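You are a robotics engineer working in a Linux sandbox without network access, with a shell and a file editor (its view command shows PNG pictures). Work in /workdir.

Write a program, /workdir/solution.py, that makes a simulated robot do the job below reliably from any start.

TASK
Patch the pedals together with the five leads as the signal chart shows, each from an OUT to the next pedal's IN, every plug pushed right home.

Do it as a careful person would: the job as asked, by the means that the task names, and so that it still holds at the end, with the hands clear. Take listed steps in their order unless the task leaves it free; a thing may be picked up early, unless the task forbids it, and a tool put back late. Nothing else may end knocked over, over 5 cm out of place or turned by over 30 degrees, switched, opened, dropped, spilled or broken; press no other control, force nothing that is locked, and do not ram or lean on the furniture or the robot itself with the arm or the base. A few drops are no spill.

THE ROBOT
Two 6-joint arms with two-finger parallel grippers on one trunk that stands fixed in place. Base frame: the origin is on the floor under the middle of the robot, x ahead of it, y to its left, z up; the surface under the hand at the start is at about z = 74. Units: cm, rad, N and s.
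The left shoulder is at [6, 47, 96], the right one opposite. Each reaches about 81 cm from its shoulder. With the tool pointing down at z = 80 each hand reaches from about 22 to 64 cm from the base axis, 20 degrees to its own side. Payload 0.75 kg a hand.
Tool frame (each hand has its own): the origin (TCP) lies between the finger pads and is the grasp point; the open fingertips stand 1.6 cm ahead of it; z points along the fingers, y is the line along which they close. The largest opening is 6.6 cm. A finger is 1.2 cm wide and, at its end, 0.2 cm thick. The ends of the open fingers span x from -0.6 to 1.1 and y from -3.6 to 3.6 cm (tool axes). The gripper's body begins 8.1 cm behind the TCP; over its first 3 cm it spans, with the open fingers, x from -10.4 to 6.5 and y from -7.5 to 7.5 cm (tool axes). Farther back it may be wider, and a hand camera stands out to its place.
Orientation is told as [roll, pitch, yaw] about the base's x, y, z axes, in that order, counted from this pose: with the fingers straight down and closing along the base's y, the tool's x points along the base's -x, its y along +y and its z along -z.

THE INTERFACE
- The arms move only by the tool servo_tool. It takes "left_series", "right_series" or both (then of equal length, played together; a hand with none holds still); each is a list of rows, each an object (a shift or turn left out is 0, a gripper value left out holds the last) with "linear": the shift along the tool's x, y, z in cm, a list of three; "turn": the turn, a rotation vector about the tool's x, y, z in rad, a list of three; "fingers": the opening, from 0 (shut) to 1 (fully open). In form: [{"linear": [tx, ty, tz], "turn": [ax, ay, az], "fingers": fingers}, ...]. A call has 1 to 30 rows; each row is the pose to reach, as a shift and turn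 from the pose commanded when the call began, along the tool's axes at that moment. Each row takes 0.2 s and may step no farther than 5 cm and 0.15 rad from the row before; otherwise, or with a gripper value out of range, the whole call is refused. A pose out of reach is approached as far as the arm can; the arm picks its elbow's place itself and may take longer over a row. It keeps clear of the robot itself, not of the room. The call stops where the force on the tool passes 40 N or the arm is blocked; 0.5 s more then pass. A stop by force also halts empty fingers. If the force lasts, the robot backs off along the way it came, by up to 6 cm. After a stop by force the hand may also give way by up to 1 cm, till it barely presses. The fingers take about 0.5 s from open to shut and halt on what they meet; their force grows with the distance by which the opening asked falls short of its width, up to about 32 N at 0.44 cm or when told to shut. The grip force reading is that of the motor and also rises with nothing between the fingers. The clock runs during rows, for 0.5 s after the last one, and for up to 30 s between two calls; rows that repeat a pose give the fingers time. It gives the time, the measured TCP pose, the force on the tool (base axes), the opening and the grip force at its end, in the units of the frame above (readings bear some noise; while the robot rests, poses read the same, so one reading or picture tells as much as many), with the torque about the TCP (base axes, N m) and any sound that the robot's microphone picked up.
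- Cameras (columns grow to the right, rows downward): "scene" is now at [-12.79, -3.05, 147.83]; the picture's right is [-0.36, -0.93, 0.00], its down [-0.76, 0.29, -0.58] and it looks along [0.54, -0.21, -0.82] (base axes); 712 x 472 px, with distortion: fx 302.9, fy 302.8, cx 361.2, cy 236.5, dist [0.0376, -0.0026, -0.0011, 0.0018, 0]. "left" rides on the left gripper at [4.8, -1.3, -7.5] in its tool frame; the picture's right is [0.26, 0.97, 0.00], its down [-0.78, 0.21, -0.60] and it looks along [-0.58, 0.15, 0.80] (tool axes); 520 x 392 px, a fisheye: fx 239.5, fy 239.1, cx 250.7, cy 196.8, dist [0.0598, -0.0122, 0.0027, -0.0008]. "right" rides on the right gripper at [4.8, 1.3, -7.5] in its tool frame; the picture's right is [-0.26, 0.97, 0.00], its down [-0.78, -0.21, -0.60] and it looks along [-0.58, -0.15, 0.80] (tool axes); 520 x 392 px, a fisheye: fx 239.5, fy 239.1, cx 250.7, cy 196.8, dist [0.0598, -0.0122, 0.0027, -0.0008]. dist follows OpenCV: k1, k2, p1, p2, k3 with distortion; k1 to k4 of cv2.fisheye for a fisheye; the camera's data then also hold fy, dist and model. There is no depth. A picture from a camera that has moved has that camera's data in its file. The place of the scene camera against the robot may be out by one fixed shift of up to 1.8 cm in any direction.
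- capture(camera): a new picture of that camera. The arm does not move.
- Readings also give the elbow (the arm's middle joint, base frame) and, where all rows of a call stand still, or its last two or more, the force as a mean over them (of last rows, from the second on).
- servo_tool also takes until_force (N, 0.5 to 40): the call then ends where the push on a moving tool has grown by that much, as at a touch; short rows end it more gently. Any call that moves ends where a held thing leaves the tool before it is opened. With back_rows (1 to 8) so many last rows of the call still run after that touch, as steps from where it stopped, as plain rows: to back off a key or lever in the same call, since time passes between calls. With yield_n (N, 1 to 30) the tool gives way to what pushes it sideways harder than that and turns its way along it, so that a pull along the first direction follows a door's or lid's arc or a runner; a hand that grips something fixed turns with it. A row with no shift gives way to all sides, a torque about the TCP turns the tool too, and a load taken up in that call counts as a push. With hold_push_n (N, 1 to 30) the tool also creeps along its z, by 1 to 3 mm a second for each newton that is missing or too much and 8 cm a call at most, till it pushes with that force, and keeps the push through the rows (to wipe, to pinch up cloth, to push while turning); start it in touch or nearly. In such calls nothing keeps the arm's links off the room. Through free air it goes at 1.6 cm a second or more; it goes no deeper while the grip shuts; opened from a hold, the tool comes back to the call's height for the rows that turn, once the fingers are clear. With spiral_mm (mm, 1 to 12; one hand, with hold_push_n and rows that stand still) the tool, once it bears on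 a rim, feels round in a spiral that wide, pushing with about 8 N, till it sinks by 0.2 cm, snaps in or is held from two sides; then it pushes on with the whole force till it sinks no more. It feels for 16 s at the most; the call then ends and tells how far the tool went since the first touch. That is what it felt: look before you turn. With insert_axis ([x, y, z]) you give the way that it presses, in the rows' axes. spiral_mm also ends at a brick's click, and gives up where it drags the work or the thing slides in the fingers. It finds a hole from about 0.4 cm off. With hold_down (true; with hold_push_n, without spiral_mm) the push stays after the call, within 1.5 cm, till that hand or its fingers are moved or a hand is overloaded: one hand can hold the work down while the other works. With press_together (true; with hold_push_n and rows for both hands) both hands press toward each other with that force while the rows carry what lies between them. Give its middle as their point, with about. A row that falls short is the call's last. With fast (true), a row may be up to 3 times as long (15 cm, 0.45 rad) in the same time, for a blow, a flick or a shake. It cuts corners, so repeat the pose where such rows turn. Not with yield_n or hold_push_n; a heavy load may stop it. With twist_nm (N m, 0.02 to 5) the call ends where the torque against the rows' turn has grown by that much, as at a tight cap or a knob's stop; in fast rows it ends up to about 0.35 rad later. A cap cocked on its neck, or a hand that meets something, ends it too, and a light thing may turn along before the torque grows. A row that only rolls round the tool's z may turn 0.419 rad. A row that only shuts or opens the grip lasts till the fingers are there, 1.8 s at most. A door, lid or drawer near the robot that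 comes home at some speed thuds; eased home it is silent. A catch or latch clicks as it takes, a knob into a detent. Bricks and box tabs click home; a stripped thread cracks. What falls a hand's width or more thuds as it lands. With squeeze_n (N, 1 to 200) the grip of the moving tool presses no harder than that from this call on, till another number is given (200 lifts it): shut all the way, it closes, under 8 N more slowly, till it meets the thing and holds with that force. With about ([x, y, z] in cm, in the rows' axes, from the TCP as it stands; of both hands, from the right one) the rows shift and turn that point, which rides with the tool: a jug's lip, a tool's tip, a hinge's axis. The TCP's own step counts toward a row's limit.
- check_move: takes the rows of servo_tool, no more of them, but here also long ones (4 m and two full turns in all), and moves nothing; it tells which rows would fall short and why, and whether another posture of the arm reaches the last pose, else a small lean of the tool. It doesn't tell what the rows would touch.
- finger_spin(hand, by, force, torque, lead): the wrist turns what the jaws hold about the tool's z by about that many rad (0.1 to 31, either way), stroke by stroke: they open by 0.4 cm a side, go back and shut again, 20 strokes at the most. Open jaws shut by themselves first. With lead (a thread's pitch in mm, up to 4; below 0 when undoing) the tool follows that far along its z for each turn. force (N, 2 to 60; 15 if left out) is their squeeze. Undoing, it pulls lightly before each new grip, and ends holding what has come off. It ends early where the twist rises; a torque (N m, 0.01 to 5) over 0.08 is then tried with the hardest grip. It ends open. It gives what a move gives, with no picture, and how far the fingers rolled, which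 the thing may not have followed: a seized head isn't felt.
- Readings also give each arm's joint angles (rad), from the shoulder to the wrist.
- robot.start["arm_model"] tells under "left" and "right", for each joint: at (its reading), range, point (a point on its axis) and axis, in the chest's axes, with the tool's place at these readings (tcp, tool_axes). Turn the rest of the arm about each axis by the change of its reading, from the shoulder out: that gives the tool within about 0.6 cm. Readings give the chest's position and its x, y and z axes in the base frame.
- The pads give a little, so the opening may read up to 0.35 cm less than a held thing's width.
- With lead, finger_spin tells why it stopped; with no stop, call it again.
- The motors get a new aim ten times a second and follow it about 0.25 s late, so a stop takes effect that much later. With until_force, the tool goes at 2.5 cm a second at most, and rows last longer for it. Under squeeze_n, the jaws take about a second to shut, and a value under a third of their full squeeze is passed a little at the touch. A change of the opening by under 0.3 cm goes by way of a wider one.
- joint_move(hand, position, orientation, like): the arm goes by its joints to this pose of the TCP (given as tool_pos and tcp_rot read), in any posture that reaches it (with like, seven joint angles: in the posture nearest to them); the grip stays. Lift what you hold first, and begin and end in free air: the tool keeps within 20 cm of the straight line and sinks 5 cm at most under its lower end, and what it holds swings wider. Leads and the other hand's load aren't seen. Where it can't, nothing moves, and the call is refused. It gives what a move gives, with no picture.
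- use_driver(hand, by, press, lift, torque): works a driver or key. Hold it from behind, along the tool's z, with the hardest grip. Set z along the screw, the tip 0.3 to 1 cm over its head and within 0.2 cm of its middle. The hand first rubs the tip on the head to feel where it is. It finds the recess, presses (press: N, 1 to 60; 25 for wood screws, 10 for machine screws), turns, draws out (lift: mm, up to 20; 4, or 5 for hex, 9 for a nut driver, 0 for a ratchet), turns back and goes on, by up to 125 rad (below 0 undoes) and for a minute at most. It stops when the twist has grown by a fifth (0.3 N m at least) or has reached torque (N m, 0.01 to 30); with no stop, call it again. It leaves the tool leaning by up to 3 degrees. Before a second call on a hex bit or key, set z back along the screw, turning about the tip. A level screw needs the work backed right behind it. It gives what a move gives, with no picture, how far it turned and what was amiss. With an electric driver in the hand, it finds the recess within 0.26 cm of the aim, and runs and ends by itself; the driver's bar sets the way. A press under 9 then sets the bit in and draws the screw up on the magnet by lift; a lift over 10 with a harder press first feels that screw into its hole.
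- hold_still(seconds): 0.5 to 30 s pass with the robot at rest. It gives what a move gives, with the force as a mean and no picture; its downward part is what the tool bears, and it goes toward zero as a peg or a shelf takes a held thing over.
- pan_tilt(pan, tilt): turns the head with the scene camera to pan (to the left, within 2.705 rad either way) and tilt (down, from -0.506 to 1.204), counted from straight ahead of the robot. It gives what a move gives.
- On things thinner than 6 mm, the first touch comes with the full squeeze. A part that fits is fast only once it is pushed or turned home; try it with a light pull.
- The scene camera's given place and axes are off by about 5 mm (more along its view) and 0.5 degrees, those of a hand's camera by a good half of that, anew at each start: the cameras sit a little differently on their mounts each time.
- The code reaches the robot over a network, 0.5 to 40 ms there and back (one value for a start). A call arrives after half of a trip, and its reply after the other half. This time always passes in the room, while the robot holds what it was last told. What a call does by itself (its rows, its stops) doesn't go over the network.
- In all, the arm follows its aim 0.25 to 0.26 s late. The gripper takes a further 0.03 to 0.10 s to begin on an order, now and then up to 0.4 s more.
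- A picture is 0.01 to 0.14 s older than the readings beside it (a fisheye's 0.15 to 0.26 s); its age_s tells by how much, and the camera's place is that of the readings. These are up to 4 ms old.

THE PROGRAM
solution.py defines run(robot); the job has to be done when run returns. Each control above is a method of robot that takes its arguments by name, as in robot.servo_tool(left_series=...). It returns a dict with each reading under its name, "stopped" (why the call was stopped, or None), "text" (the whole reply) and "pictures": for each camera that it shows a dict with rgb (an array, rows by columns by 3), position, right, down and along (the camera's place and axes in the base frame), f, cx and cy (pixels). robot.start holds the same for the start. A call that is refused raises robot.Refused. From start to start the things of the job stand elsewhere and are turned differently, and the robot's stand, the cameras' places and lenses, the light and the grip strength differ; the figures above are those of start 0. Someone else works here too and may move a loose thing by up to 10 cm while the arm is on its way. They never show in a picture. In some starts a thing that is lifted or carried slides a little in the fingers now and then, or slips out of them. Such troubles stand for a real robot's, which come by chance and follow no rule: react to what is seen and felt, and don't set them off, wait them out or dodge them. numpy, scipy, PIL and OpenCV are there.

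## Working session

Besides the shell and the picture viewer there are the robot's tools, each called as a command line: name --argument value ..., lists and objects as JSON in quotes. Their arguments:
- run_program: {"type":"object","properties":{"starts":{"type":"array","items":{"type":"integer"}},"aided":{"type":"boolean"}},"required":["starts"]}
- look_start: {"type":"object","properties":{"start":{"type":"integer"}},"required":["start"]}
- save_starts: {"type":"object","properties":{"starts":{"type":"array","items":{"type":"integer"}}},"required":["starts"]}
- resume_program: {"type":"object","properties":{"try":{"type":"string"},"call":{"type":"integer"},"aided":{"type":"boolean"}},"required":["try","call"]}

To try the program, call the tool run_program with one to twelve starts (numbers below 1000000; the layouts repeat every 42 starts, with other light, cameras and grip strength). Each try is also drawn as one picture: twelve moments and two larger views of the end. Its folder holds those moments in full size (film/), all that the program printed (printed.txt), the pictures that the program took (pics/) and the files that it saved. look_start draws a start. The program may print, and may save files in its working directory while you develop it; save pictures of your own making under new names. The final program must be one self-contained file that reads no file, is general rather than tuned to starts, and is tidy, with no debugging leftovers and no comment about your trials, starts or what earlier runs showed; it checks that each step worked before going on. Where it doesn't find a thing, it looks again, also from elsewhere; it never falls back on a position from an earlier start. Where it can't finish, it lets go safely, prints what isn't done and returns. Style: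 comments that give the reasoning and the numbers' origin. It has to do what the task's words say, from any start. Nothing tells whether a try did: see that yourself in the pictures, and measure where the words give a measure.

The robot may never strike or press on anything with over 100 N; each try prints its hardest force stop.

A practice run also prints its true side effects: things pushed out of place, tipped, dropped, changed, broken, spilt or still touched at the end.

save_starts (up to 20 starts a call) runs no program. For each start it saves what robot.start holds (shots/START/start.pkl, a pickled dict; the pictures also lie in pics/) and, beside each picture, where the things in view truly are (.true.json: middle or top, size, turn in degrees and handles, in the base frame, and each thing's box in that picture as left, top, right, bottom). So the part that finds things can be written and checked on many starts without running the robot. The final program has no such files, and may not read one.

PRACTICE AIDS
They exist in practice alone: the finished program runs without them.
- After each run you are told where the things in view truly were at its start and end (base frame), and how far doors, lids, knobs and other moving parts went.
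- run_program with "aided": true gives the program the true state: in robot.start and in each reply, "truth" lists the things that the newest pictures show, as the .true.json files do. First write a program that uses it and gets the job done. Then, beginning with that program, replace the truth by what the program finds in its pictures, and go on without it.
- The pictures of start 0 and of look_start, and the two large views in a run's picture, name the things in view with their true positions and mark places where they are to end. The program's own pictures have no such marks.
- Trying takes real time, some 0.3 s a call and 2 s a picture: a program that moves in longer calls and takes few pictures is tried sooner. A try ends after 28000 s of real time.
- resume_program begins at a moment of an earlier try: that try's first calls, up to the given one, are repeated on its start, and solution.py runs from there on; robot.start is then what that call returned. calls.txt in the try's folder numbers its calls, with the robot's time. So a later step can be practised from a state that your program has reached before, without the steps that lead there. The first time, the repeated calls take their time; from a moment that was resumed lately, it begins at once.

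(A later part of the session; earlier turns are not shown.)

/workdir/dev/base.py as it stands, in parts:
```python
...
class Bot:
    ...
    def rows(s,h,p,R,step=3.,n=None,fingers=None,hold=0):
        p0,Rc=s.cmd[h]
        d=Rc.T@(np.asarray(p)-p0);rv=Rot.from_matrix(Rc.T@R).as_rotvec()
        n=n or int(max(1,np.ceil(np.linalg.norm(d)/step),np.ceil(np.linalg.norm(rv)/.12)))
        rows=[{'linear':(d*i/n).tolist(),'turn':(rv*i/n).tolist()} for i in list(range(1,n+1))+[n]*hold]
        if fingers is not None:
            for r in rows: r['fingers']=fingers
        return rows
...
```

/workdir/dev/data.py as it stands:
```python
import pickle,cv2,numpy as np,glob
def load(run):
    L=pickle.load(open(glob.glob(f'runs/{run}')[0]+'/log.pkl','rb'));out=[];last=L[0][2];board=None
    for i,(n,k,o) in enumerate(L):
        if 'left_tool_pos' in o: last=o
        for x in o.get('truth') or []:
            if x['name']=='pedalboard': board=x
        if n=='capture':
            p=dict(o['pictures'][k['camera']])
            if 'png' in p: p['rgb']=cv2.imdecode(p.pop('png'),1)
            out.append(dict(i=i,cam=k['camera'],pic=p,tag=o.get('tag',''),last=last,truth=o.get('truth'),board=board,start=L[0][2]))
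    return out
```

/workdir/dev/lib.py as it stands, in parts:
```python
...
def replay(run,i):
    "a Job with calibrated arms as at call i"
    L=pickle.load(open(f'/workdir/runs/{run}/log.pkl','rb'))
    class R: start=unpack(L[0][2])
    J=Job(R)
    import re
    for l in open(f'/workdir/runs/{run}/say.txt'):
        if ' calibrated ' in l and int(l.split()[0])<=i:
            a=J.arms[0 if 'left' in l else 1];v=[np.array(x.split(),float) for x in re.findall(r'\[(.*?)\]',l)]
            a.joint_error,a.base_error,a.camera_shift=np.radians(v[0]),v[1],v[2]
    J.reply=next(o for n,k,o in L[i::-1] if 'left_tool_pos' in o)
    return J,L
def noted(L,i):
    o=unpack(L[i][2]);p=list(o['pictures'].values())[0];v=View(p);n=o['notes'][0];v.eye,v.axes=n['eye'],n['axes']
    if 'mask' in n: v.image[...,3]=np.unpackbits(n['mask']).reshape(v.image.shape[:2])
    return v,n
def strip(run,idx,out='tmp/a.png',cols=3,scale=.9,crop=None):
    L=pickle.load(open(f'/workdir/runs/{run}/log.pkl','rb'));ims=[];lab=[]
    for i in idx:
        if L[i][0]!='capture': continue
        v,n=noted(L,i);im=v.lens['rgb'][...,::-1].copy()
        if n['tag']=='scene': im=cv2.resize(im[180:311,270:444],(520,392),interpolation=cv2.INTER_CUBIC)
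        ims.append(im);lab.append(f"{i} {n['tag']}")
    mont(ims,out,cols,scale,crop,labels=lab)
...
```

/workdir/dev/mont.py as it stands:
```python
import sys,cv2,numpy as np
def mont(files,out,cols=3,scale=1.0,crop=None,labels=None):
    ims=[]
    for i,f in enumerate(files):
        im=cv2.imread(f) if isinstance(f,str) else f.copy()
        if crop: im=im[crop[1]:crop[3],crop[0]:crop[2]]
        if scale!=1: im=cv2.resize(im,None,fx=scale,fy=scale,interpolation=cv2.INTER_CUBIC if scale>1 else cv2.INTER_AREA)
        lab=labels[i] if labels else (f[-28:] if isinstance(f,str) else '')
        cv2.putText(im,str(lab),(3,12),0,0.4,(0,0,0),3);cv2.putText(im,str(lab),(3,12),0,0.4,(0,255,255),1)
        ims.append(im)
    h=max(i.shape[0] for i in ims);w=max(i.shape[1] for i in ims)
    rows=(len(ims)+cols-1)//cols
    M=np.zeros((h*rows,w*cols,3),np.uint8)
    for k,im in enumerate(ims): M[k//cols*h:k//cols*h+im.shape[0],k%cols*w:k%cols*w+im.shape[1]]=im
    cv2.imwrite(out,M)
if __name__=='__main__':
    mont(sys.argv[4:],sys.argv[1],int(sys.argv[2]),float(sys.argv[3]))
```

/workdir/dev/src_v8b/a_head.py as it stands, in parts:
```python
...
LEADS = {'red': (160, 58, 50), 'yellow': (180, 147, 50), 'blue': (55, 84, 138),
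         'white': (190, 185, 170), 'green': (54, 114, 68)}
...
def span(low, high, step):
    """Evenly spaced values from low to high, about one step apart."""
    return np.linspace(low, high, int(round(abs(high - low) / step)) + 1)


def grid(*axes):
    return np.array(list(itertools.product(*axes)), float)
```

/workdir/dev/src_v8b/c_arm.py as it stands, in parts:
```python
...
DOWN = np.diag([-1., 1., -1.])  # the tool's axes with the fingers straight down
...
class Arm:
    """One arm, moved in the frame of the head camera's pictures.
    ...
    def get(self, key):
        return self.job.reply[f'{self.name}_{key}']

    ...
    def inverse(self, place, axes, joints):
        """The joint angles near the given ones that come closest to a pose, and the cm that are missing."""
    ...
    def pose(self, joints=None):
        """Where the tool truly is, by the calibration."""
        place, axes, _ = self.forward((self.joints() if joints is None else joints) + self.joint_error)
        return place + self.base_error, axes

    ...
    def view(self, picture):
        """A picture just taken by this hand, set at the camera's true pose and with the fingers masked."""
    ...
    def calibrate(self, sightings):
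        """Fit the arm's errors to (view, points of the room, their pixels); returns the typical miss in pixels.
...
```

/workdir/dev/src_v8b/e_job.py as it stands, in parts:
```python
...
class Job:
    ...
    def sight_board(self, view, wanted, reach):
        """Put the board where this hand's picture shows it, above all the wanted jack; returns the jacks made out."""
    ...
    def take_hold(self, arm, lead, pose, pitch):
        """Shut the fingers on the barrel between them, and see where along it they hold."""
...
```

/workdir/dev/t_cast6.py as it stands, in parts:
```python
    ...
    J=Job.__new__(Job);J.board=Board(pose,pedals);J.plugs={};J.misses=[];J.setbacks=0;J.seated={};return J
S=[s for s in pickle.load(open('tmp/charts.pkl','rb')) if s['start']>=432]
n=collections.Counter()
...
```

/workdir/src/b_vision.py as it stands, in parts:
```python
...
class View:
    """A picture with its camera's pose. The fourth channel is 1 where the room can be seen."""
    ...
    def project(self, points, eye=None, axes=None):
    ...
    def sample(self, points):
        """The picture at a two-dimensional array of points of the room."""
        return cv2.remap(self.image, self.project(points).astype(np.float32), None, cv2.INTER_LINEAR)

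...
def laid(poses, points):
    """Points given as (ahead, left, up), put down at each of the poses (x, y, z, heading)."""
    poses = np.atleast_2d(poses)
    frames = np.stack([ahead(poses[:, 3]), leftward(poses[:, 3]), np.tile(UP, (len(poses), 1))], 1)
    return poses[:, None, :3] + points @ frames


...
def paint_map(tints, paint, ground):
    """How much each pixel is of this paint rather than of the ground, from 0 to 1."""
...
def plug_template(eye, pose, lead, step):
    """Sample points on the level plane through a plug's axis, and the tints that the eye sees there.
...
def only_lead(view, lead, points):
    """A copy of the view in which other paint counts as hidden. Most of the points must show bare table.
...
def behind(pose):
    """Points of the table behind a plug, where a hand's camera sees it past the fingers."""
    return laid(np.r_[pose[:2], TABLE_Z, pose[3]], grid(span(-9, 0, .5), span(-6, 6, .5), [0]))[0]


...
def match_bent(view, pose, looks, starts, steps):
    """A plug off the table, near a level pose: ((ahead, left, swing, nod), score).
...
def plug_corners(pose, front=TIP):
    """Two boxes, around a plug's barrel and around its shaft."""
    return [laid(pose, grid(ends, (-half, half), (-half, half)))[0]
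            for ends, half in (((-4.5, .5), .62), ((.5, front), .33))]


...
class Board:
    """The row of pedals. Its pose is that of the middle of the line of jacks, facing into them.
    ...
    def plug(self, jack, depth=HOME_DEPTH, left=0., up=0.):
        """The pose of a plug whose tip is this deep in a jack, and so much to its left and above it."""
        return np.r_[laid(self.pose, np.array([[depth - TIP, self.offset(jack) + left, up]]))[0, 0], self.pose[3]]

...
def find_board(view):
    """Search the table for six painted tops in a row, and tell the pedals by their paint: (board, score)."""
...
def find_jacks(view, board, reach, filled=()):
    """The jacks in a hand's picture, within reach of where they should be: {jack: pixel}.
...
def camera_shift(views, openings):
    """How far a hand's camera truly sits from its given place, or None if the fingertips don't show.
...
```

```bash
cd /workdir && cp -r runs/039_start445/pics tmp/pics445 && cat > dev/clean_replay.py <<'E'
exec(open('/workdir/dev/lib.py').read())
note=lambda **k:None;truth=lambda *a:None;true_miss=lambda *a:''
def pic(p):
    d=json.load(open(p[:-4]+'.json'));d['rgb']=cv2.imread(p)[...,::-1].copy();return d
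def hand_view(J,folder,i,opening):
    f,=glob.glob(f'{folder}/{i:03d}_*.png');arm=J.arms['right' in f];p=pic(f);v=View(p)
    axes=Rotation.from_matrix(v.axes@arm.mount[1].T).as_matrix();place=v.eye-axes@arm.mount[0]
    q=np.zeros(7);q[Arm.JOINTS]=arm.inverse(place,axes,arm.zero)[0]
    J.reply={**J.reply,arm.name+'_tool_pos':place,arm.name+'_tcp_rot':Rotation.from_matrix(axes@DOWN).as_euler('xyz'),arm.name+'_joint angles':q,arm.name+'_opening':opening}
    return arm,arm.view(p)
def rebuilt(start,folder):
    class R: pass
    R.start=pickle.load(open(f'shots/{start}/start.pkl','rb'));J=Job(R)
    b,_=find_board(View(pic(folder+'/005_scene.png')));b.pose[2]=78.6;J.board=b
    for arm in J.arms:
        idx=[int(f.split('/')[-1][:3]) for f in sorted(glob.glob(f'{folder}/*_{arm.name}.png'))][1:6]
        vs=[View(pic(f'{folder}/{i:03d}_{arm.name}.png')) for i in idx[:2]]
        for v in vs: v.eye,v.axes=arm.mount
        arm.camera_shift=camera_shift(vs,[1.2,6.6]);S=[]
        for i in idx[2:]:
            _,v=hand_view(J,folder,i,6.6);r=find_jacks(v,b,2.5 if S else 6)
            S.append((v,np.array([b.jack(j) for j in r]),np.array([*r.values()])));m=arm.calibrate(S)
    return J
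E
cat > dev/t_445.py <<'E'
exec(open('/workdir/dev/clean_replay.py').read())
F='tmp/pics445';J=rebuilt(445,F);B=J.board
J.seated={1:'white',4:'white',2:'red',5:'red',3:'yellow',6:'yellow',7:'blue',10:'blue',8:'green',11:'green'}
def say(*a): print(*a)
ims=[];lab=[]
for i,jack,op in ((705,1,6.6),(707,2,6.6),(709,3,6.6),(711,4,6.6),(713,5,6.6),(821,2,2.5),(824,2,1.2),(849,2,2.5),(852,2,1.2)):
    arm,v=hand_view(J,F,i,op);lead=J.seated[jack];print('--',i,jack,lead)
    if op>2:
        J.board=B;J.sight_board(v,jack,1.5)
        points,tints=plug_template(v.eye,J.board.plug(jack),lead,.1);o=points[:,0]<.1
        for w in (v,only_lead(v,lead,behind(J.board.plug(jack)))):
            print(match_bent(w,J.board.plug(jack),[(points[o],tints[o])],grid(span(-2.6,.4,.2),[0],[0],[0]),(.1,.05,.02,0)))
        print('rings',list(find_jacks(v,J.board,.5)))
    else:
        J.shut_on=lambda *a:None;J.look=lambda a:v
        try: J.take_hold(arm,lead,J.board.plug(jack),.3)
        except Trouble as t: print(t)
    im=v.lens['rgb'][...,::-1].copy()
    if op<2: im=np.uint8(im*(.4+.6*only_lead(v,lead,behind(J.board.plug(jack))).image[...,3:]))
    for q in v.project(np.vstack(plug_corners(J.board.plug(jack)))): cv2.circle(im,tuple(np.rint(q).astype(int)),1,(0,255,0),-1)
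    ims.append(im);lab.append(i)
mont(ims,'tmp/a.png',3,1,None,lab)
E
python3 dev/t_445.py
```

```text
-- 705 1 white
  rings [0] [1, 2, 3] moved [ 0.09 -0.14  0.    0.  ]
(array([ 0.18, -0.06,  0.01,  0.  ]), 0.8237334489822388)
(array([ 0.18, -0.06,  0.01,  0.  ]), 0.8239029049873352)
rings [0, 1, 2]
-- 707 2 red
  rings [0] [1, 2, 3, 4, 5] moved [-0.   -0.21  0.   -0.  ]
(array([0.1 , 0.03, 0.01, 0.  ]), 0.6678762435913086)
(array([0.1 , 0.03, 0.01, 0.  ]), 0.6717361807823181)
rings [0, 2, 3, 4]
-- 709 3 yellow
  rings [] [2, 3, 4, 5] moved [-0.01 -0.25  0.   -0.  ]
(array([0.13, 0.01, 0.01, 0.  ]), 0.7295981645584106)
(array([0.18, 0.  , 0.01, 0.  ]), 0.7609879374504089)
rings [2, 3, 4]
-- 711 4 white
  rings [] [2, 3, 4, 5] moved [ 0.03 -0.22  0.   -0.  ]
(array([ 0.1 ,  0.  , -0.01,  0.  ]), 0.7939446568489075)
(array([ 0.18,  0.  , -0.01,  0.  ]), 0.830941379070282)
rings [3, 4, 5]
-- 713 5 red
  rings [] [2, 3, 4, 5, 6, 7] moved [ 0.1 -0.2  0.   0. ]
(array([ 0.05,  0.01, -0.01,  0.  ]), 0.24781732261180878)
(array([ 0.25, -0.13, -0.04,  0.  ]), 0.6145161390304565)
rings [5, 6]
-- 821 2 red
  rings [0] [1, 2, 3, 4, 5] moved [-0.  -0.2  0.  -0. ]
(array([0.1 , 0.  , 0.01, 0.  ]), 0.6684116721153259)
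(array([ 0.1 , -0.01,  0.  ,  0.  ]), 0.6740279793739319)
rings [0, 2, 3]
-- 824 2 red
  held 1.2 [0.35 0.   0.01 0.  ] 0.19 None
what the fingers hold does not look like the red plug
-- 849 2 red
  rings [0] [1, 2, 3] moved [ 0.03 -0.25  0.    0.  ]
(array([0.08, 0.  , 0.  , 0.  ]), 0.6736594438552856)
(array([0.08, 0.  , 0.  , 0.  ]), 0.6770154237747192)
rings [0, 2, 3]
-- 852 2 red
  held 1.2 [ 0.35 -0.06 -0.02  0.  ] 0.12 None
what the fingers hold does not look like the red plug
```

View /workdir/tmp/a.png

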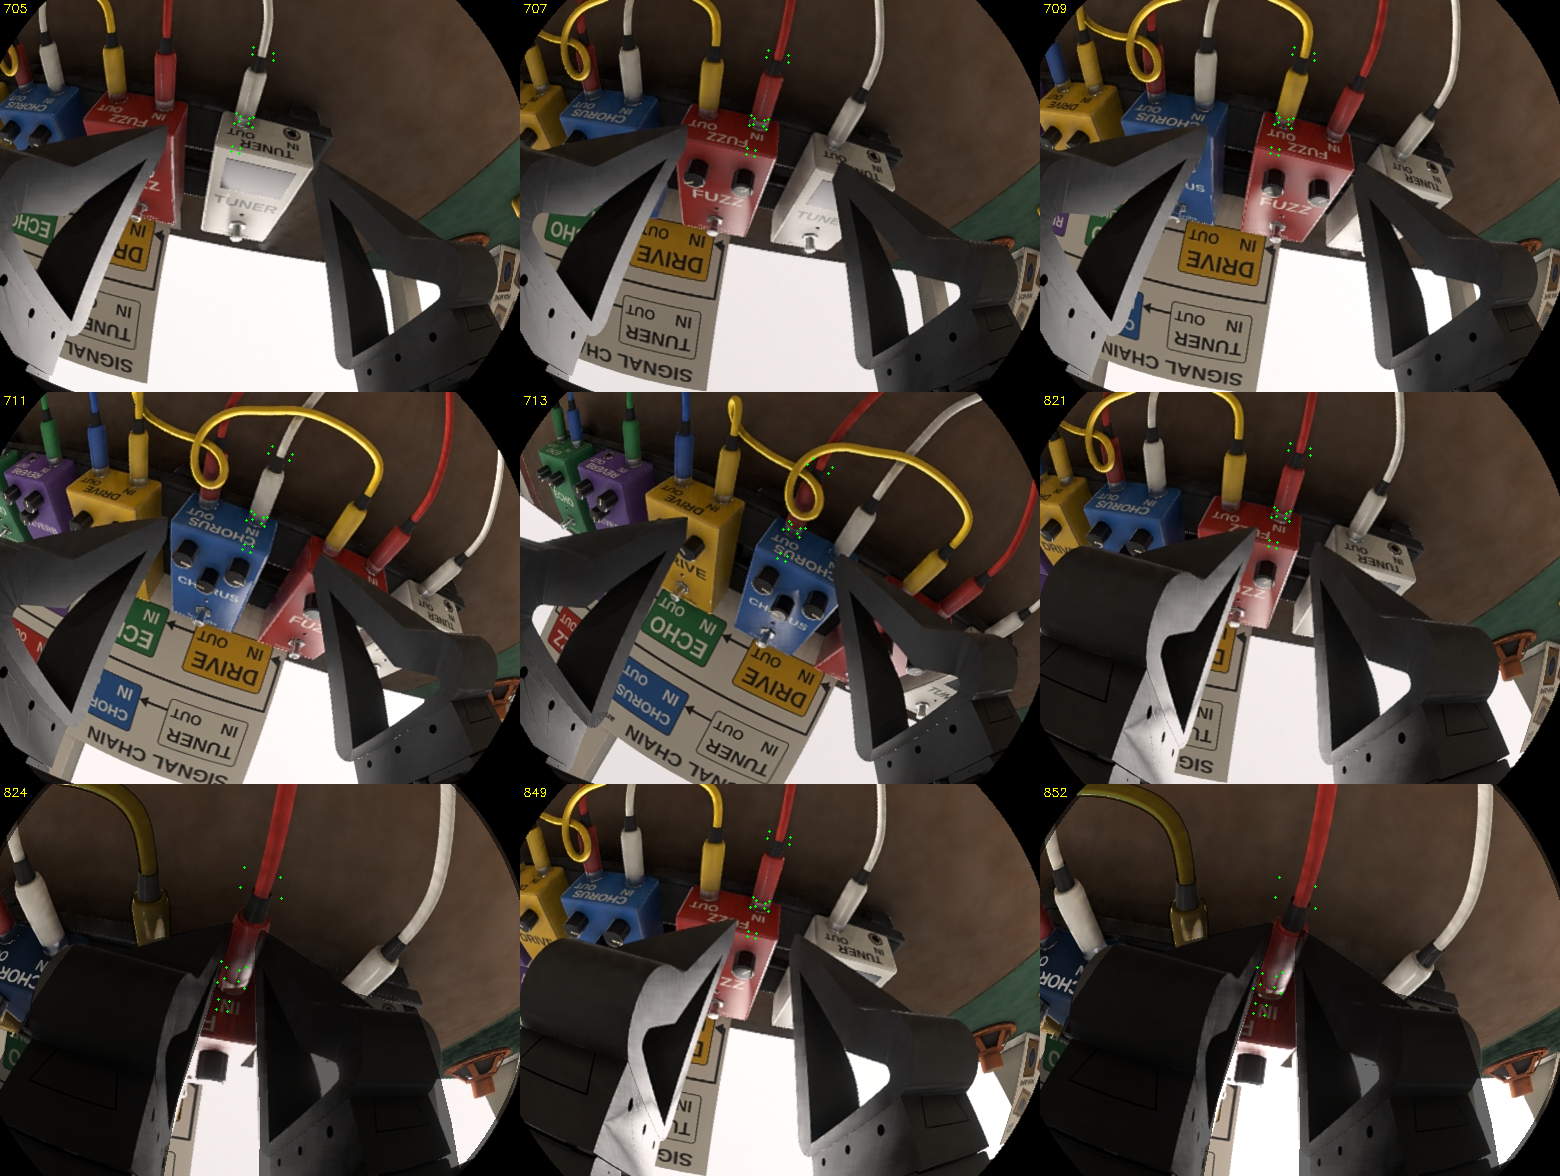

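```bash
cd /workdir && grep -H "not to be seen in" runs/*/say.txt | cut -c1-140 | head -30; cat > dev/t_empty.py <<'E'
exec(open('/workdir/dev/lib.py').read())
import os,collections
cv2.setNumThreads(1);half=int(sys.argv[1]);rows=[]
C={s['start']%42:s for s in pickle.load(open('tmp/charts.pkl','rb'))}
runs=[r for r in sorted(glob.glob('runs/03[15]_*')) if os.path.exists(r+'/log.pkl')]
for run in runs[half::2]:
    L=pickle.load(open(run+'/log.pkl','rb'));lines=[l.split() for l in open(run+'/say.txt')]
    res=[(int(w[0]),int(w[3]),w[2]) for w in lines if len(w)>3 and w[1]=='RESULT']
    for w in lines:
        if len(w)<3 or w[1]!='seat': continue
        i,jack=int(w[0]),int(w[2]);v,n=noted(L,i)
        J=Job.__new__(Job);J.board=Board(n['board'],C[int(run.split('start')[1])%42]['pedals']);J.seated={j:l for k,j,l in res if k<=i}
        if jack not in J.seated or not J.sight_board(v,jack,1.5): continue
        for j,lead in [(jack,J.seated[jack])]+[(j,l) for j in (jack-1,jack+1) if 0<=j<12 and j not in J.seated for l in LEADS]:
            P=J.board.plug(j);points,tints=plug_template(v.eye,P,lead,.1);o=points[:,0]<.1;m=only_lead(v,lead,behind(P))
            r=[match_bent(x,P,[(points[o],tints[o])],grid(span(-2.6,.4,.2),[0],[0],[0]),(.1,.05,.02,0)) for x in (v,m)]
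            shown=m.sample(laid(P,grid(span(-4,-1,.25),(-.4,0,.4),[0])))[...,3].mean()
            rows.append((run,i,j,lead,j==jack,r[0][1]*(abs(r[0][0][1])<.5),r[1][1]*(abs(r[1][0][1])<.5),r[0][0][0],r[1][0][0],shown))
pickle.dump(rows,open(f'tmp/empty{half}.pkl','wb'))
E
time (OMP_NUM_THREADS=1 python3 dev/t_empty.py 0 & OMP_NUM_THREADS=1 python3 dev/t_empty.py 1; wait)
python3 - <<'E'
import pickle,numpy as np
np.set_printoptions(precision=2,suppress=True)
R=pickle.load(open('/workdir/tmp/empty0.pkl','rb'))+pickle.load(open('/workdir/tmp/empty1.pkl','rb'))
for f in (True,False):
    A=np.array([r[5:] for r in R if r[4]==f]);print('filled' if f else 'empty',len(A),'plain masked dplain dmasked shown');print(np.percentile(A,[0,1,5,50,95,99,100],axis=0))
for r in R:
    if not r[4] and max(r[5:7])>.45 or r[4] and r[5]<.55: print(r[:5],np.array(r[5:]))
E
```

```text
runs/030_start296/say.txt:514 TROUBLE the green plug is not to be seen in REVERB IN
runs/030_start296/say.txt:578 TROUBLE the green plug is not to be seen in REVERB IN
runs/030_start296/say.txt:685 TROUBLE the green plug is not to be seen in REVERB IN
runs/030_start327/say.txt:448 TROUBLE the white plug is not to be seen in ECHO IN
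runs/033_start337/say.txt:110 TROUBLE the white plug is not to be seen in DRIVE OUT
runs/033_start337/say.txt:315 TROUBLE the blue plug is not to be seen in FUZZ IN
runs/033_start337/say.txt:462 TROUBLE the red plug is not to be seen in CHORUS IN
runs/033_start356/say.txt:104 TROUBLE the blue plug is not to be seen in FUZZ OUT
runs/033_start356/say.txt:322 TROUBLE the green plug is not to be seen in ECHO OUT
runs/033_start356/say.txt:440 TROUBLE the white plug is not to be seen in ECHO IN
filled 460 plain masked dplain dmasked shown
[[ 0.51  0.52 -0.05 -0.03  0.95]
 [ 0.56  0.57  0.    0.04  0.97]
 [ 0.6   0.61  0.05  0.08  0.99]
 [ 0.76  0.77  0.13  0.18  1.  ]
 [ 0.83  0.85  0.23  0.25  1.  ]
 [ 0.84  0.85  0.28  0.28  1.  ]
 [ 0.85  0.86  0.28  0.3   1.  ]]
empty 1610 plain masked dplain dmasked shown
[[-0.2  -0.2  -3.8  -3.8   0.98]
 [-0.13 -0.15 -3.8  -3.8   0.99]
 [-0.07 -0.09 -3.8  -3.8   1.  ]
 [ 0.    0.01 -2.01 -2.7   1.  ]
 [ 0.13  0.19  1.6   1.6   1.  ]
 [ 0.23  0.26  1.6   1.6   1.  ]
 [ 0.4   0.48  1.6   1.6   1.  ]]
('runs/035_start417', 478, 1, 'red', True) [0.54 0.54 0.15 0.15 0.99]
('runs/031_start338', 82, 11, 'white', False) [ 0.    0.48 -3.8  -3.8   1.  ]
('runs/035_start379', 512, 1, 'red', True) [0.55 0.55 0.13 0.13 1.  ]
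('runs/035_start393', 242, 2, 'red', True) [0.53 0.54 0.08 0.08 0.98]
('runs/035_start393', 468, 2, 'red', True) [0.52 0.52 0.1  0.1  0.99]
('runs/035_start403', 81, 4, 'red', True) [0.51 0.61 0.1  0.08 0.98]
real	2m3.043s
user	3m52.005s
sys	0m1.251s
```

```bash
cd /workdir && python3 - <<'E'
s=open('dev/t_empty.py').read()
a=s.index("        for j,lead in [(jack")
s=s[:a]+'''        for j in [jack]+[j for j in (jack-1,jack+1) if 0<=j<12 and j not in J.seated]:
            P=J.board.plug(j);t=v.sample(behind(P)[None])[0];ground=np.median(t[t[:,3]>=t[:,3].max(),:3],0)
            seen=v.sample(laid(P,grid(span(-3.4,-1,.2),(-.4,0,.4),[0])))
            rows.append((run,i,j,J.seated.get(j),seen[0],ground))
pickle.dump(rows,open(f'tmp/bare{half}.pkl','wb'))
'''
open('dev/t_bare.py','w').write(s)
E
time (OMP_NUM_THREADS=1 python3 dev/t_bare.py 0 & OMP_NUM_THREADS=1 python3 dev/t_bare.py 1; wait)
cat > dev/t_bare2.py <<'E'
exec(open('/workdir/dev/lib.py').read())
R=pickle.load(open('tmp/bare0.pkl','rb'))+pickle.load(open('tmp/bare1.pkl','rb'))
for dark in (9,.3,.15):
    print('dark',dark)
    for lead in [None,*LEADS]:
        A=[np.mean((np.max([paint_map(s,p,g) for p in LEADS.values()],0)>.5)&(s[:,2]>g[2]-dark)) for *_,l,s,g in R if l==lead]
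        print('  ',lead,len(A),np.percentile(A,[0,1,5,50,90,95,99,100]))
R=pickle.load(open('/workdir/tmp/empty0.pkl','rb'))+pickle.load(open('/workdir/tmp/empty1.pkl','rb'))
print('empty, in range',np.percentile([r[5]*(-3<r[7]<.8) for r in R if not r[4]],[95,99,100]))
E
python3 dev/t_bare2.py; grep -B8 "not to be seen in" runs/030_start296/say.txt runs/030_start327/say.txt | cut -c1-170 | grep -v ' to \[' | head -40; cat dev/faults.py
```

```text
dark 9
   None 322 [0.   0.   0.   0.   0.   0.   0.   0.13]
   red 92 [0.62 0.62 0.68 0.9  0.95 0.97 0.98 1.  ]
   yellow 92 [0.72 0.76 0.87 0.95 0.97 0.97 1.   1.  ]
   blue 92 [0.95 0.95 0.97 1.   1.   1.   1.   1.  ]
   white 92 [0.59 0.78 0.85 0.9  0.95 0.95 0.97 0.97]
   green 92 [0.9  0.92 0.92 0.95 0.97 0.99 1.   1.  ]
dark 0.3
   None 322 [0.   0.   0.   0.   0.   0.   0.   0.13]
   red 92 [0.56 0.59 0.67 0.9  0.95 0.97 0.98 1.  ]
   yellow 92 [0.72 0.76 0.87 0.95 0.97 0.97 1.   1.  ]
   blue 92 [0.87 0.9  0.94 1.   1.   1.   1.   1.  ]
   white 92 [0.59 0.78 0.85 0.9  0.95 0.95 0.97 0.97]
   green 92 [0.79 0.82 0.85 0.9  0.97 0.97 1.   1.  ]
dark 0.15
   None 322 [0.   0.   0.   0.   0.   0.   0.   0.13]
   red 92 [0.54 0.54 0.63 0.85 0.95 0.95 0.97 0.97]
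   yellow 92 [0.69 0.72 0.83 0.92 0.95 0.97 0.97 0.97]
   blue 92 [0.85 0.85 0.87 0.92 0.97 0.97 1.   1.  ]
   white 92 [0.59 0.78 0.85 0.9  0.95 0.95 0.97 0.97]
   green 92 [0.54 0.73 0.78 0.87 0.95 0.95 0.97 0.97]
empty, in range [0.03 0.1  0.25]
runs/030_start296/say.txt-509   rings [9] [8, 6, 7] moved [-0.05  0.02  0.    0.  ]
runs/030_start296/say.txt-509   seat 8 [ 0.3  -0.05 -0.05  0.  ] 0.5 TRUE d 3.01 l -0.08 v 0.06 yaw -1 tilt 89
runs/030_start296/say.txt-511   rings [4, 5, 9, 11] [6, 7, 8, 10] moved [ 0.02 -0.03  0.   -0.  ]
runs/030_start296/say.txt-511   seat 8 [ 0.28 -0.06 -0.09  0.  ] 0.5 TRUE d 3.01 l -0.08 v 0.06 yaw -1 tilt 89
runs/030_start296/say.txt-513   rings [] [] moved [0. 0. 0. 0.]
runs/030_start296/say.txt:514 TROUBLE the green plug is not to be seen in REVERB IN
--
runs/030_start296/say.txt-573   rings [9, 11] [6, 7, 8, 10] moved [ 0.01  0.04  0.   -0.  ]
runs/030_start296/say.txt-573   seat 8 [ 0.25 -0.06 -0.05  0.  ] 0.49 TRUE d 3.01 l -0.08 v 0.06 yaw -1 tilt 89
runs/030_start296/say.txt-575   rings [4, 5, 9, 11] [6, 7, 8, 10] moved [-0.04 -0.06  0.    0.  ]
runs/030_start296/say.txt-575   seat 8 [ 0.3  -0.05 -0.09  0.  ] 0.49 TRUE d 3.01 l -0.08 v 0.06 yaw -1 tilt 89
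runs/030_start296/say.txt-577   rings [] [] moved [0. 0. 0. 0.]
runs/030_start296/say.txt:578 TROUBLE the green plug is not to be seen in REVERB IN
--
runs/030_start296/say.txt-680   rings [9] [8, 6, 7] moved [ 0.02  0.03  0.   -0.01]
runs/030_start296/say.txt-680   seat 8 [ 0.23 -0.12 -0.06  0.  ] 0.48 TRUE d 3.01 l -0.02 v 0.00 yaw 0 tilt 90
runs/030_start296/say.txt-682   rings [4, 5, 9, 11] [6, 7, 8, 10] moved [-0.03 -0.    0.    0.  ]
runs/030_start296/say.txt-682   seat 8 [ 0.23 -0.14 -0.08  0.  ] 0.46 TRUE d 3.01 l -0.02 v 0.00 yaw 0 tilt 90
runs/030_start296/say.txt-684   rings [] [] moved [0. 0. 0. 0.]
runs/030_start296/say.txt:685 TROUBLE the green plug is not to be seen in REVERB IN
--
runs/030_start327/say.txt-442   push 10 depth 2.04 off [ 0.01 -0.22] rot [-0.2  1.  -0.1] [-28.  -8.   6.] TRUE d 0.80 l -0.44 v 1.33 yaw -8 tilt 78
runs/030_start327/say.txt-443   push 12 depth 2.66 off [-0.09 -0.17] rot [-0.   0.3 -0.5] [-28. -11.   0.] TRUE d 1.09 l -0.50 v 1.49 yaw -9 tilt 77
runs/030_start327/say.txt-444   push 12 depth 3.73 off [-0.31 -0.13] rot [ 0.1 -0.2 -0.6] [-20. -12.  -5.] TRUE d 0.83 l -0.45 v 1.56 yaw -11 tilt 76
runs/030_start327/say.txt-446 choose [(0.0, 'right', array([18.,  0.]))]
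runs/030_start327/say.txt-448   rings [9] [8] moved [ 1.34 -0.31  0.    0.  ]
runs/030_start327/say.txt-448   rings [9] [8, 10, 11] moved [-0.1  -0.03  0.    0.01]
runs/030_start327/say.txt-448   seat 10 [-2.    0.6  -0.04  0.  ] 0.74 TRUE d 0.70 l 0.35 v -0.89 yaw -3 tilt 98
runs/030_start327/say.txt:448 TROUBLE the white plug is not to be seen in ECHO IN

# fault injection, for practice only
_rng=[];_carry=Job.carry;_plug_in=Job.plug_in;_state={}
def _faulty_plug_in(self,lead,pose,jack,hoist_to=0):
    if not _rng:
        _rng.append(np.random.default_rng(int(abs(self.robot.start['left_tool_pos'][0]*1e4+self.robot.start['right_tool_pos'][1]*1e2+self.robot.start['left_tool_pos'][1]*1e6))))
        p=_rng[0].permutation([4,5,6,7,8,9]).tolist()
        _state['todo']={p[0]:'drop4',p[1]:'drop4',p[2]:'drop',int(_rng[0].integers(0,4)):'cable'}
    r=_rng[0];kind=_state['todo'].pop(len(self.seated),None)
    _state.update(kind=kind,at=int(r.choice([0,1,1,2])),n=0)
    if kind=='drop4': _state.update(kind='drop',at=5 if 0 else 4)
    if kind=='cable':
        self.misses+=[(lead,pose,np.nan)]*3;say('FAULT cable')
        try: return _plug_in(self,lead,pose,jack,hoist_to)
        finally: self.misses=[m for m in self.misses if m[1] is not pose]
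    return _plug_in(self,lead,pose,jack,hoist_to)
def _faulty_carry(self,*move,**options):
    r=_rng[0];arm=self.grip.arm
    if _state['kind']=='drop' and _state['n']==_state['at']:
        _state['kind']=None
        if _state['at']==0 and options.get('via'):
            via=options['via'];arm.go(*via[-1],via=via[:-1],speed=2);options['via']=[]
        say('FAULT drop at',_state['at'],self.grip.pose())
        arm.fingers(2.5);arm.fingers(0)
    _state['n']+=1
    return _carry(self,*move,**options)
Job.plug_in=_faulty_plug_in;Job.carry=_faulty_carry
_step=Job.step
def _faulty_step(self):
    if _rng:
        if 'over' not in _state: _state['over']=[[7,9],[1,7],[3,9],[5,9]][int(abs(self.robot.start['left_tool_pos'][0])*100)%4] if abs(self.board.pose[1]-18)>3 else [9]
        if len(self.seated) in _state['over']:
            _state['over'].remove(len(self.seated));self.setbacks=5;say('FAULT over')
    return _step(self)
Job.step=_faulty_step
real	0m13.850s
user	0m25.817s
sys	0m0.654s
```

```bash
cd /workdir && grep -A45 "not to be seen in" runs/030_start327/say.txt | cut -c1-190 | grep -v ' to \[' | head -30; grep -H -A6 -E "NOT HOME|START OVER" runs/0[23]*/say.txt | grep -E " held " | cut -c1-100 | awk '{print $1,$NF,$0}' | cut -c1-130 | awk '{$1="";$2="";print}' | head -70; grep -B7 "not to be seen in" runs/033_start337/say.txt | cut -c1-170 | grep -v ' to \['
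```

```text
448 TROUBLE the white plug is not to be seen in ECHO IN
450 board 0.93 [ 1.02 -0.35  0.    0.04] [(50.0, -4.9, 78.5, 3.0, 0)]
450   seen red [34.86 18.49 74.65  0.46] 1.0
450   seen red [32.43 23.29 74.65  0.46] 0.98
450   seen yellow [32.16 11.27 74.65 -0.32] 0.87
450   seen yellow [30.28  6.26 74.65 -0.37] 0.77
450   seen white [ 45.57 -26.16  74.65  -0.13] 0.65
450 choose [(11.1, 'right', array([25.,  0.,  0.]))]
450 choose [(11.0, 'right', array([25.,  0.]))]
450 choose [(0.0, 'right', array([18.,  0.]))]
452   hover [ 44.17 -24.66  74.65   0.02] 0.51
453 TROUBLE the white plug is not where it seemed to be
455 board 0.93 [ 1.02 -0.35  0.    0.04] [(50.0, -4.9, 78.5, 3.0, 0)]
455   seen red [34.86 18.49 74.65  0.46] 1.0
455   seen red [32.46 23.31 74.65  0.46] 0.98
455   seen yellow [32.16 11.27 74.65 -0.32] 0.87
455   seen yellow [30.28  6.26 74.65 -0.37] 0.77
455   seen white [ 36.63 -22.43  74.65  -0.96] 0.54
455 choose [(0.0, 'right', array([18.,  0.,  0.]))]
457   hover [ 34.03 -20.3   74.65  -1.08] 0.55
461   low [ 33.61 -19.83  74.65  -0.96] 0.46 grip -1.9 1.6
467   touch 0.03 usual -0.02
469 TROUBLE the fingers shut to 0.29 cm on the white plug
471 board 0.93 [ 1.02 -0.35  0.    0.04] [(50.0, -4.9, 78.5, 3.0, 0)]
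471   seen red [34.86 18.49 74.65  0.46] 1.0
471   seen red [32.43 23.29 74.65  0.46] 0.98
471   seen yellow [32.11 11.29 74.65 -0.32] 0.87
471   seen yellow [30.28  6.26 74.65 -0.37] 0.77
471   seen white [ 36.6  -22.21  74.65  -0.96] 0.67
471 choose [(0.0, 'right', array([18.,  0.,  0.]))]
  runs/020_start96/say.txt-299 held 1.16 [ 0.1 0.03 0. -0. 0. ] 0.61 nod -0.02 [(43.3,
  runs/021_start162/say.txt-496 held 1.16 [0.08 0.04 0.01 0. ] 0.58 [(45.7, 11.4, 78.6, -4.0,
  runs/021_start162/say.txt-523 held 1.19 [ 0.25 -0.09 -0.02 0. ] 0.67 [(46.5, 11.4, 78.6, -5.0,
  runs/022_start134/say.txt-71 held 1.17 [ 0.03 -0.04 0. 0. ] 0.76 [(53.1, 16.1, 78.6, 3.0,
  runs/022_start174/say.txt-237 held 1.19 [-0.05 -0.03 0. 0. ] 0.54 [(48.7, -0.5, 78.6, 1.0,
  runs/022_start185/say.txt-399 held 1.22 [ 0.22 -0.1 0.02 0. ] 0.55 [(42.8, 1.4, 79.9, 197.0,
  runs/022_start67/say.txt-417 held 1.2 [-0.05 0.01 0.02 0. ] 0.66 [(30.6, -40.7, 74.6, 92.0,
  runs/024_start162/say.txt-439 held 1.06 [-0.2 0.06 -0.05 0. ] 0.65 [(26.2, 14.3, 74.7, 86.0,
  runs/024_start162/say.txt-447 held 1.05 [-0.03 0.07 -0.04 0. ] 0.65 [(26.1, 14.3, 74.7, 86.0,
  runs/024_start162/say.txt-465 held 1.05 [ 0. 0.06 -0.04 0. ] 0.66 [(26.1, 14.3, 74.7, 86.0,
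  runs/024_start162/say.txt-527 held 1.19 [ 0.15 -0.06 -0. 0. ] 0.66 [(45.3, 10.9, 78.6, -3.0,
  runs/024_start219/say.txt-117 held 1.16 [ 0. 0.06 -0.04 0. ] 0.64 [(50.7, 12.4, 78.6, -1.0,
  runs/025_start265/say.txt-455 held 1.22 [ 0.08 -0.12 -0.03 0. ] 0.66 None
  runs/026_start295/say.txt-325 held 1.18 [ 0.03 -0.03 0.02 0. ] 0.69 [(37.3, 24.6, 74.7, 28.0,
  runs/026_start295/say.txt-619 held 1.16 [ 0. -0.04 -0.02 0. ] 0.7 [(42.3, -0.2, 78.6, -3.0,
  runs/027_start330/say.txt-550 held 1.18 [ 0. -0.03 -0. 0. ] 0.6 [(26.2, 14.3, 74.7, 81.0,
  runs/028_start297/say.txt-430 held 1.15 [ 0.08 -0.01 0.01 0. ] 0.49 [(27.5, 5.8, 74.6, 73.0,
  runs/028_start297/say.txt-449 held 1.16 [ 0. -0.01 -0.01 0. ] 0.41 [(27.5, 5.8, 74.7, 75.0,
  runs/028_start297/say.txt-636 held 1.16 [ 0.53 -0.01 0.01 0. ] 0.55 [(42.5, 33.7, 78.6, 2.0,
  runs/028_start297/say.txt-653 held 1.15 [ 0.25 -0.01 0.01 0. ] 0.58 [(43.0, 33.7, 78.6, 2.0,
  runs/028_start297/say.txt-706 held 1.15 [ 0.33 -0.04 -0.01 0. ] 0.67 [(42.8, 33.9, 78.5, 1.0,
  runs/028_start297/say.txt-724 held 1.17 [ 0.22 -0.01 0.04 0. ] 0.6 [(42.8, 33.9, 78.5, 1.0,
  runs/028_start299/say.txt-410 held 1.18 [ 0.1 -0.04 -0.02 0. ] 0.7 [(53.5, -5.4, 78.6, 1.0,
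  runs/028_start299/say.txt-545 held 1.17 [-0.08 -0.04 0.01 0. ] 0.57 [(40.2, 30.1, 74.7, 69.0,
  runs/028_start299/say.txt-649 held 1.19 [-0.1 -0.03 0.01 0. ] 0.59 [(52.7, 27.8, 78.6, 2.0,
  runs/028_start299/say.txt-676 held 1.2 [ 0.05 -0.01 -0. 0. ] 0.7 [(53.1, -5.4, 78.5, 1.0,
  runs/028_start301/say.txt-90 held 1.16 [0.12 0.01 0.01 0. ] 0.75 [(42.1, 3.1, 78.6, 0.0, 91),
  runs/028_start301/say.txt-442 held 1.16 [ 0.1 -0.04 0. 0. ] 0.57 [(42.6, 25.0, 78.6, 1.0,
  runs/028_start301/say.txt-630 held 1.17 [ 0.05 -0.04 0.02 0. ] 0.61 [(41.3, 24.9, 78.5, 1.0,
  runs/028_start301/say.txt-660 held 1.14 [0.08 0.03 0.01 0. ] 0.7 [(42.2, 3.1, 78.6, -1.0, 91),
  runs/028_start303/say.txt-97 held 1.18 [0.03 0.03 0. 0. ] 0.69 [(41.4, -18.3, 74.7, 45.0, 9
  runs/028_start303/say.txt-391 held 1.18 [-0.05 0. 0.01 0. ] 0.74 [(50.0, -20.8, 78.6,
  runs/028_start303/say.txt-575 held 1.17 [ 0.05 -0.03 0.02 0. ] 0.57 [(50.0, -6.1, 78.6, 0.0,
  runs/028_start303/say.txt-607 held 1.19 [ 0. -0.01 0. 0. ] 0.75 [(49.1, -20.8, 78.6,
  runs/028_start303/say.txt-629 held 1.2 [ 0.05 -0.01 0.01 0. ] 0.68 [(50.2, -15.2, 78.6, -1.0,
  runs/028_start305/say.txt-396 held 1.15 [0.2 0.09 0.01 0. ] 0.61 [(44.4, 34.4, 74.7, 15.0,
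  runs/028_start305/say.txt-648 held 1.14 [ 0.2 0.1 -0. 0. ] 0.73 [(45.3, 5.8, 78.6, -2.0, 90),
  runs/028_start305/say.txt-662 held 1.16 [0.12 0.07 0.03 0. ] 0.73 [(45.3, 5.7, 78.5, 0.0, 92),
  runs/028_start305/say.txt-720 held 1.17 [0.2 0.06 0.01 0. ] 0.65 [(46.1, 38.9, 78.6, -1.0,
  runs/028_start305/say.txt-744 held 1.2 [0.22 0.09 0.02 0. ] 0.72 [(45.0, 5.7, 78.5, -1.0, 91),
  runs/028_start306/say.txt-438 held 1.14 [ 0.1 -0.66 -0.18 0. ] 0.49 [(33.1, 24.9, 74.7, 57.0,
  runs/028_start306/say.txt-589 held 1.22 [-0.03 -0.01 0.01 0. ] 0.61 [(31.7, 21.7, 74.7,
  runs/028_start306/say.txt-694 held 1.18 [0.05 0.03 0.01 0. ] 0.63 [(37.2, 18.0, 74.7, 177.0,
  runs/028_start306/say.txt-796 held 1.15 [0.03 0. 0.01 0. ] 0.64 [(40.1, 19.3, 74.6, 9.0, 90),
  runs/028_start306/say.txt-905 held 1.14 [-0.05 0.03 0.04 0. ] 0.62 [(37.1, 17.9, 74.7,
  runs/028_start306/say.txt-1012 held 1.15 [0.03 0.03 0.04 0. ] 0.64 [(35.9, 19.7, 74.7, 202.0
  runs/029_start297/say.txt-90 held 1.16 [ 0. -0.04 -0.03 0. ] 0.62 [(28.1, 5.0, 75.1, 53.0,
  runs/029_start299/say.txt-82 held 1.19 [ 0.08 -0.01 0.01 0. ] 0.61 [(40.3, 21.6, 74.7, 62.0,
  runs/029_start305/say.txt-86 held 1.14 [0.12 0.07 0.02 0. ] 0.74 [(44.5, 11.7, 78.6, -2.0, 91),
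  runs/029_start306/say.txt-83 held 1.16 [-0.05 0.03 -0. 0. ] 0.71 [(37.0, -11.4, 74.7, 38.0,
  runs/030_start295/say.txt-197 held 1.17 [-0.08 0.01 -0.01 0. ] 0.71 [(42.6, -0.2, 78.6, -3.0,
  runs/030_start295/say.txt-586 held 1.15 [ 0. -0.06 0. 0. ] 0.62 [(30.8, 34.1, 74.7, 65.0,
  runs/030_start296/say.txt-198 held 1.16 [ 0.03 -0.04 -0.02 0. ] 0.71 [(50.6, -6.0, 78.6,
  runs/030_start296/say.txt-457 held 1.2 [ 0.03 -0.03 -0.07 0. ] 0.45 [(49.4, -14.1, 74.8,
  runs/030_start297/say.txt-487 held 1.15 [-0.05 -0.01 -0.02 0. ] 0.4 [(26.7, 6.1, 74.7, 74.0,
  runs/030_start297/say.txt-639 held 1.17 [ 0.33 -0.16 -0.04 0. ] 0.66 [(34.3, 31.4, 74.7, 44.0,
  runs/030_start297/say.txt-750 held 1.15 [ 0.22 -0.01 -0. 0. ] 0.54 [(42.4, 33.9, 78.6, 0.0,
  runs/030_start299/say.txt-408 held 1.18 [ 0. -0.01 0.01 0. ] 0.78 [(52.9, 18.5, 78.6, 3.0,
  runs/030_start299/say.txt-600 held 1.18 [-0.03 -0.04 0. 0. ] 0.56 [(40.0, 29.8, 74.7, 69.0,
  runs/030_start299/say.txt-729 held 1.18 [ 0.05 -0.01 -0.03 0. ] 0.58 [(51.2, 24.5, 74.7, 23.0,
  runs/030_start305/say.txt-549 held 1.17 [0.15 0.06 0.02 0. ] 0.65 [(35.7, 40.6, 74.7, 56.0,
  runs/030_start305/say.txt-660 held 1.24 [ 0.12 0.01 -0.01 0. ] 0.61 [(47.4, 39.5, 78.6, -5.0,
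  runs/030_start306/say.txt-433 held 1.16 [-0.1 0.01 -0.01 0. ] 0.73 [(43.2, -14.7, 78.5,
  runs/030_start306/say.txt-589 held 1.15 [ 0.1 -0.6 -0.18 0. ] 0.47 [(33.0, 24.9, 74.7, 56.0,
  runs/030_start306/say.txt-780 held 1.21 [ 0.05 -0.39 -0.13 0. ] 0.59 [(27.1, 22.7, 74.7, 78.0,
  runs/030_start319/say.txt-336 held 1.17 [ 0.15 -0.06 -0.03 0. ] 0.79 [(48.4, -8.4, 78.6, 0.0,
  runs/030_start319/say.txt-647 held 1.24 [ 0. -0.09 -0.01 0. ] 0.63 [(47.8, 9.9, 78.6, 1.0,
  runs/030_start327/say.txt-312 held 1.22 [0.05 0.04 0.01 0. ] 0.69 [(34.4, -11.7, 74.7, 49.0,
  runs/030_start327/say.txt-494 held 1.19 [0.08 0. 0.02 0. ] 0.76 [(39.8, -25.4, 74.8, -28.0,
  runs/030_start327/say.txt-917 held 1.21 [-0.1 -0.01 0.02 0. ] 0.59 [(26.6, 14.7, 74.7, 67.0,
103   pull 6 depth 2.55 [ 17. -12.  -8.] TRUE d 2.41 l 0.09 v -0.06 yaw -1 tilt 91
104   pull 8 depth 2.48 [ 20. -13.  -7.] TRUE d 2.32 l -0.02 v -0.06 yaw -1 tilt 91
105   pull 10 depth 1.53 [ 15. -13.  -3.] TRUE d 1.42 l 0.01 v -0.16 yaw 0 tilt 91
106   pull 10 depth -0.43 [  9. -14.  -4.] TRUE d -0.56 l -0.56 v -0.42 yaw 0 tilt 92
110   rings [8, 9, 6] [7] moved [-0.02  0.02  0.   -0.  ]
110   seat 7 [1.6 0.1 0.  0. ] 0.04 TRUE d -1.22 l -5.61 v -3.41 yaw -19 tilt 82
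110 TROUBLE the white plug is not to be seen in DRIVE OUT
--
308   pull 2 depth 1.62 [ 12.  -6. -10.] TRUE d 1.55 l 0.09 v -0.16 yaw 1 tilt 91
309   pull 2 depth 1.25 [12. -9. -8.] TRUE d 1.15 l 0.02 v -0.06 yaw 0 tilt 91
310   pull 2 depth 0.84 [12. -6. -7.] TRUE d 0.75 l 0.00 v -0.16 yaw 0 tilt 91
311   pull 2 depth 0.32 [10. -7. -8.] TRUE d 0.25 l 0.15 v -0.10 yaw 1 tilt 90
315   rings [0, 1, 4] [2, 3, 5] moved [ 0.   -0.04  0.   -0.  ]
315   seat 2 [-3.3  -0.6   0.24  0.  ] 0.64 TRUE d 0.14 l 1.62 v -3.90 yaw 24 tilt 90
315 TROUBLE the blue plug is not to be seen in FUZZ IN
--
455   pull 6 depth 2.27 [18. -6. -7.] TRUE d 2.17 l 0.05 v 0.00 yaw 0 tilt 90
456   pull 8 depth 1.65 [13. -6. -5.] TRUE d 1.57 l 0.09 v -0.06 yaw 1 tilt 91
457   pull 8 depth 0.86 [12. -8. -1.] TRUE d 0.77 l 0.06 v -0.16 yaw 1 tilt 91
458   pull 8 depth -0.48 [ 10. -10.  -6.] TRUE d -0.62 l -0.15 v -0.50 yaw 0 tilt 90
462   rings [7] [2, 3, 4, 5, 6] moved [0.04 0.02 0.   0.  ]
462   seat 4 [-3.8   0.1   0.04  0.  ] 0.49 TRUE d -0.35 l 0.18 v -3.78 yaw -3 tilt 88
462 TROUBLE the red plug is not to be seen in CHORUS IN
```

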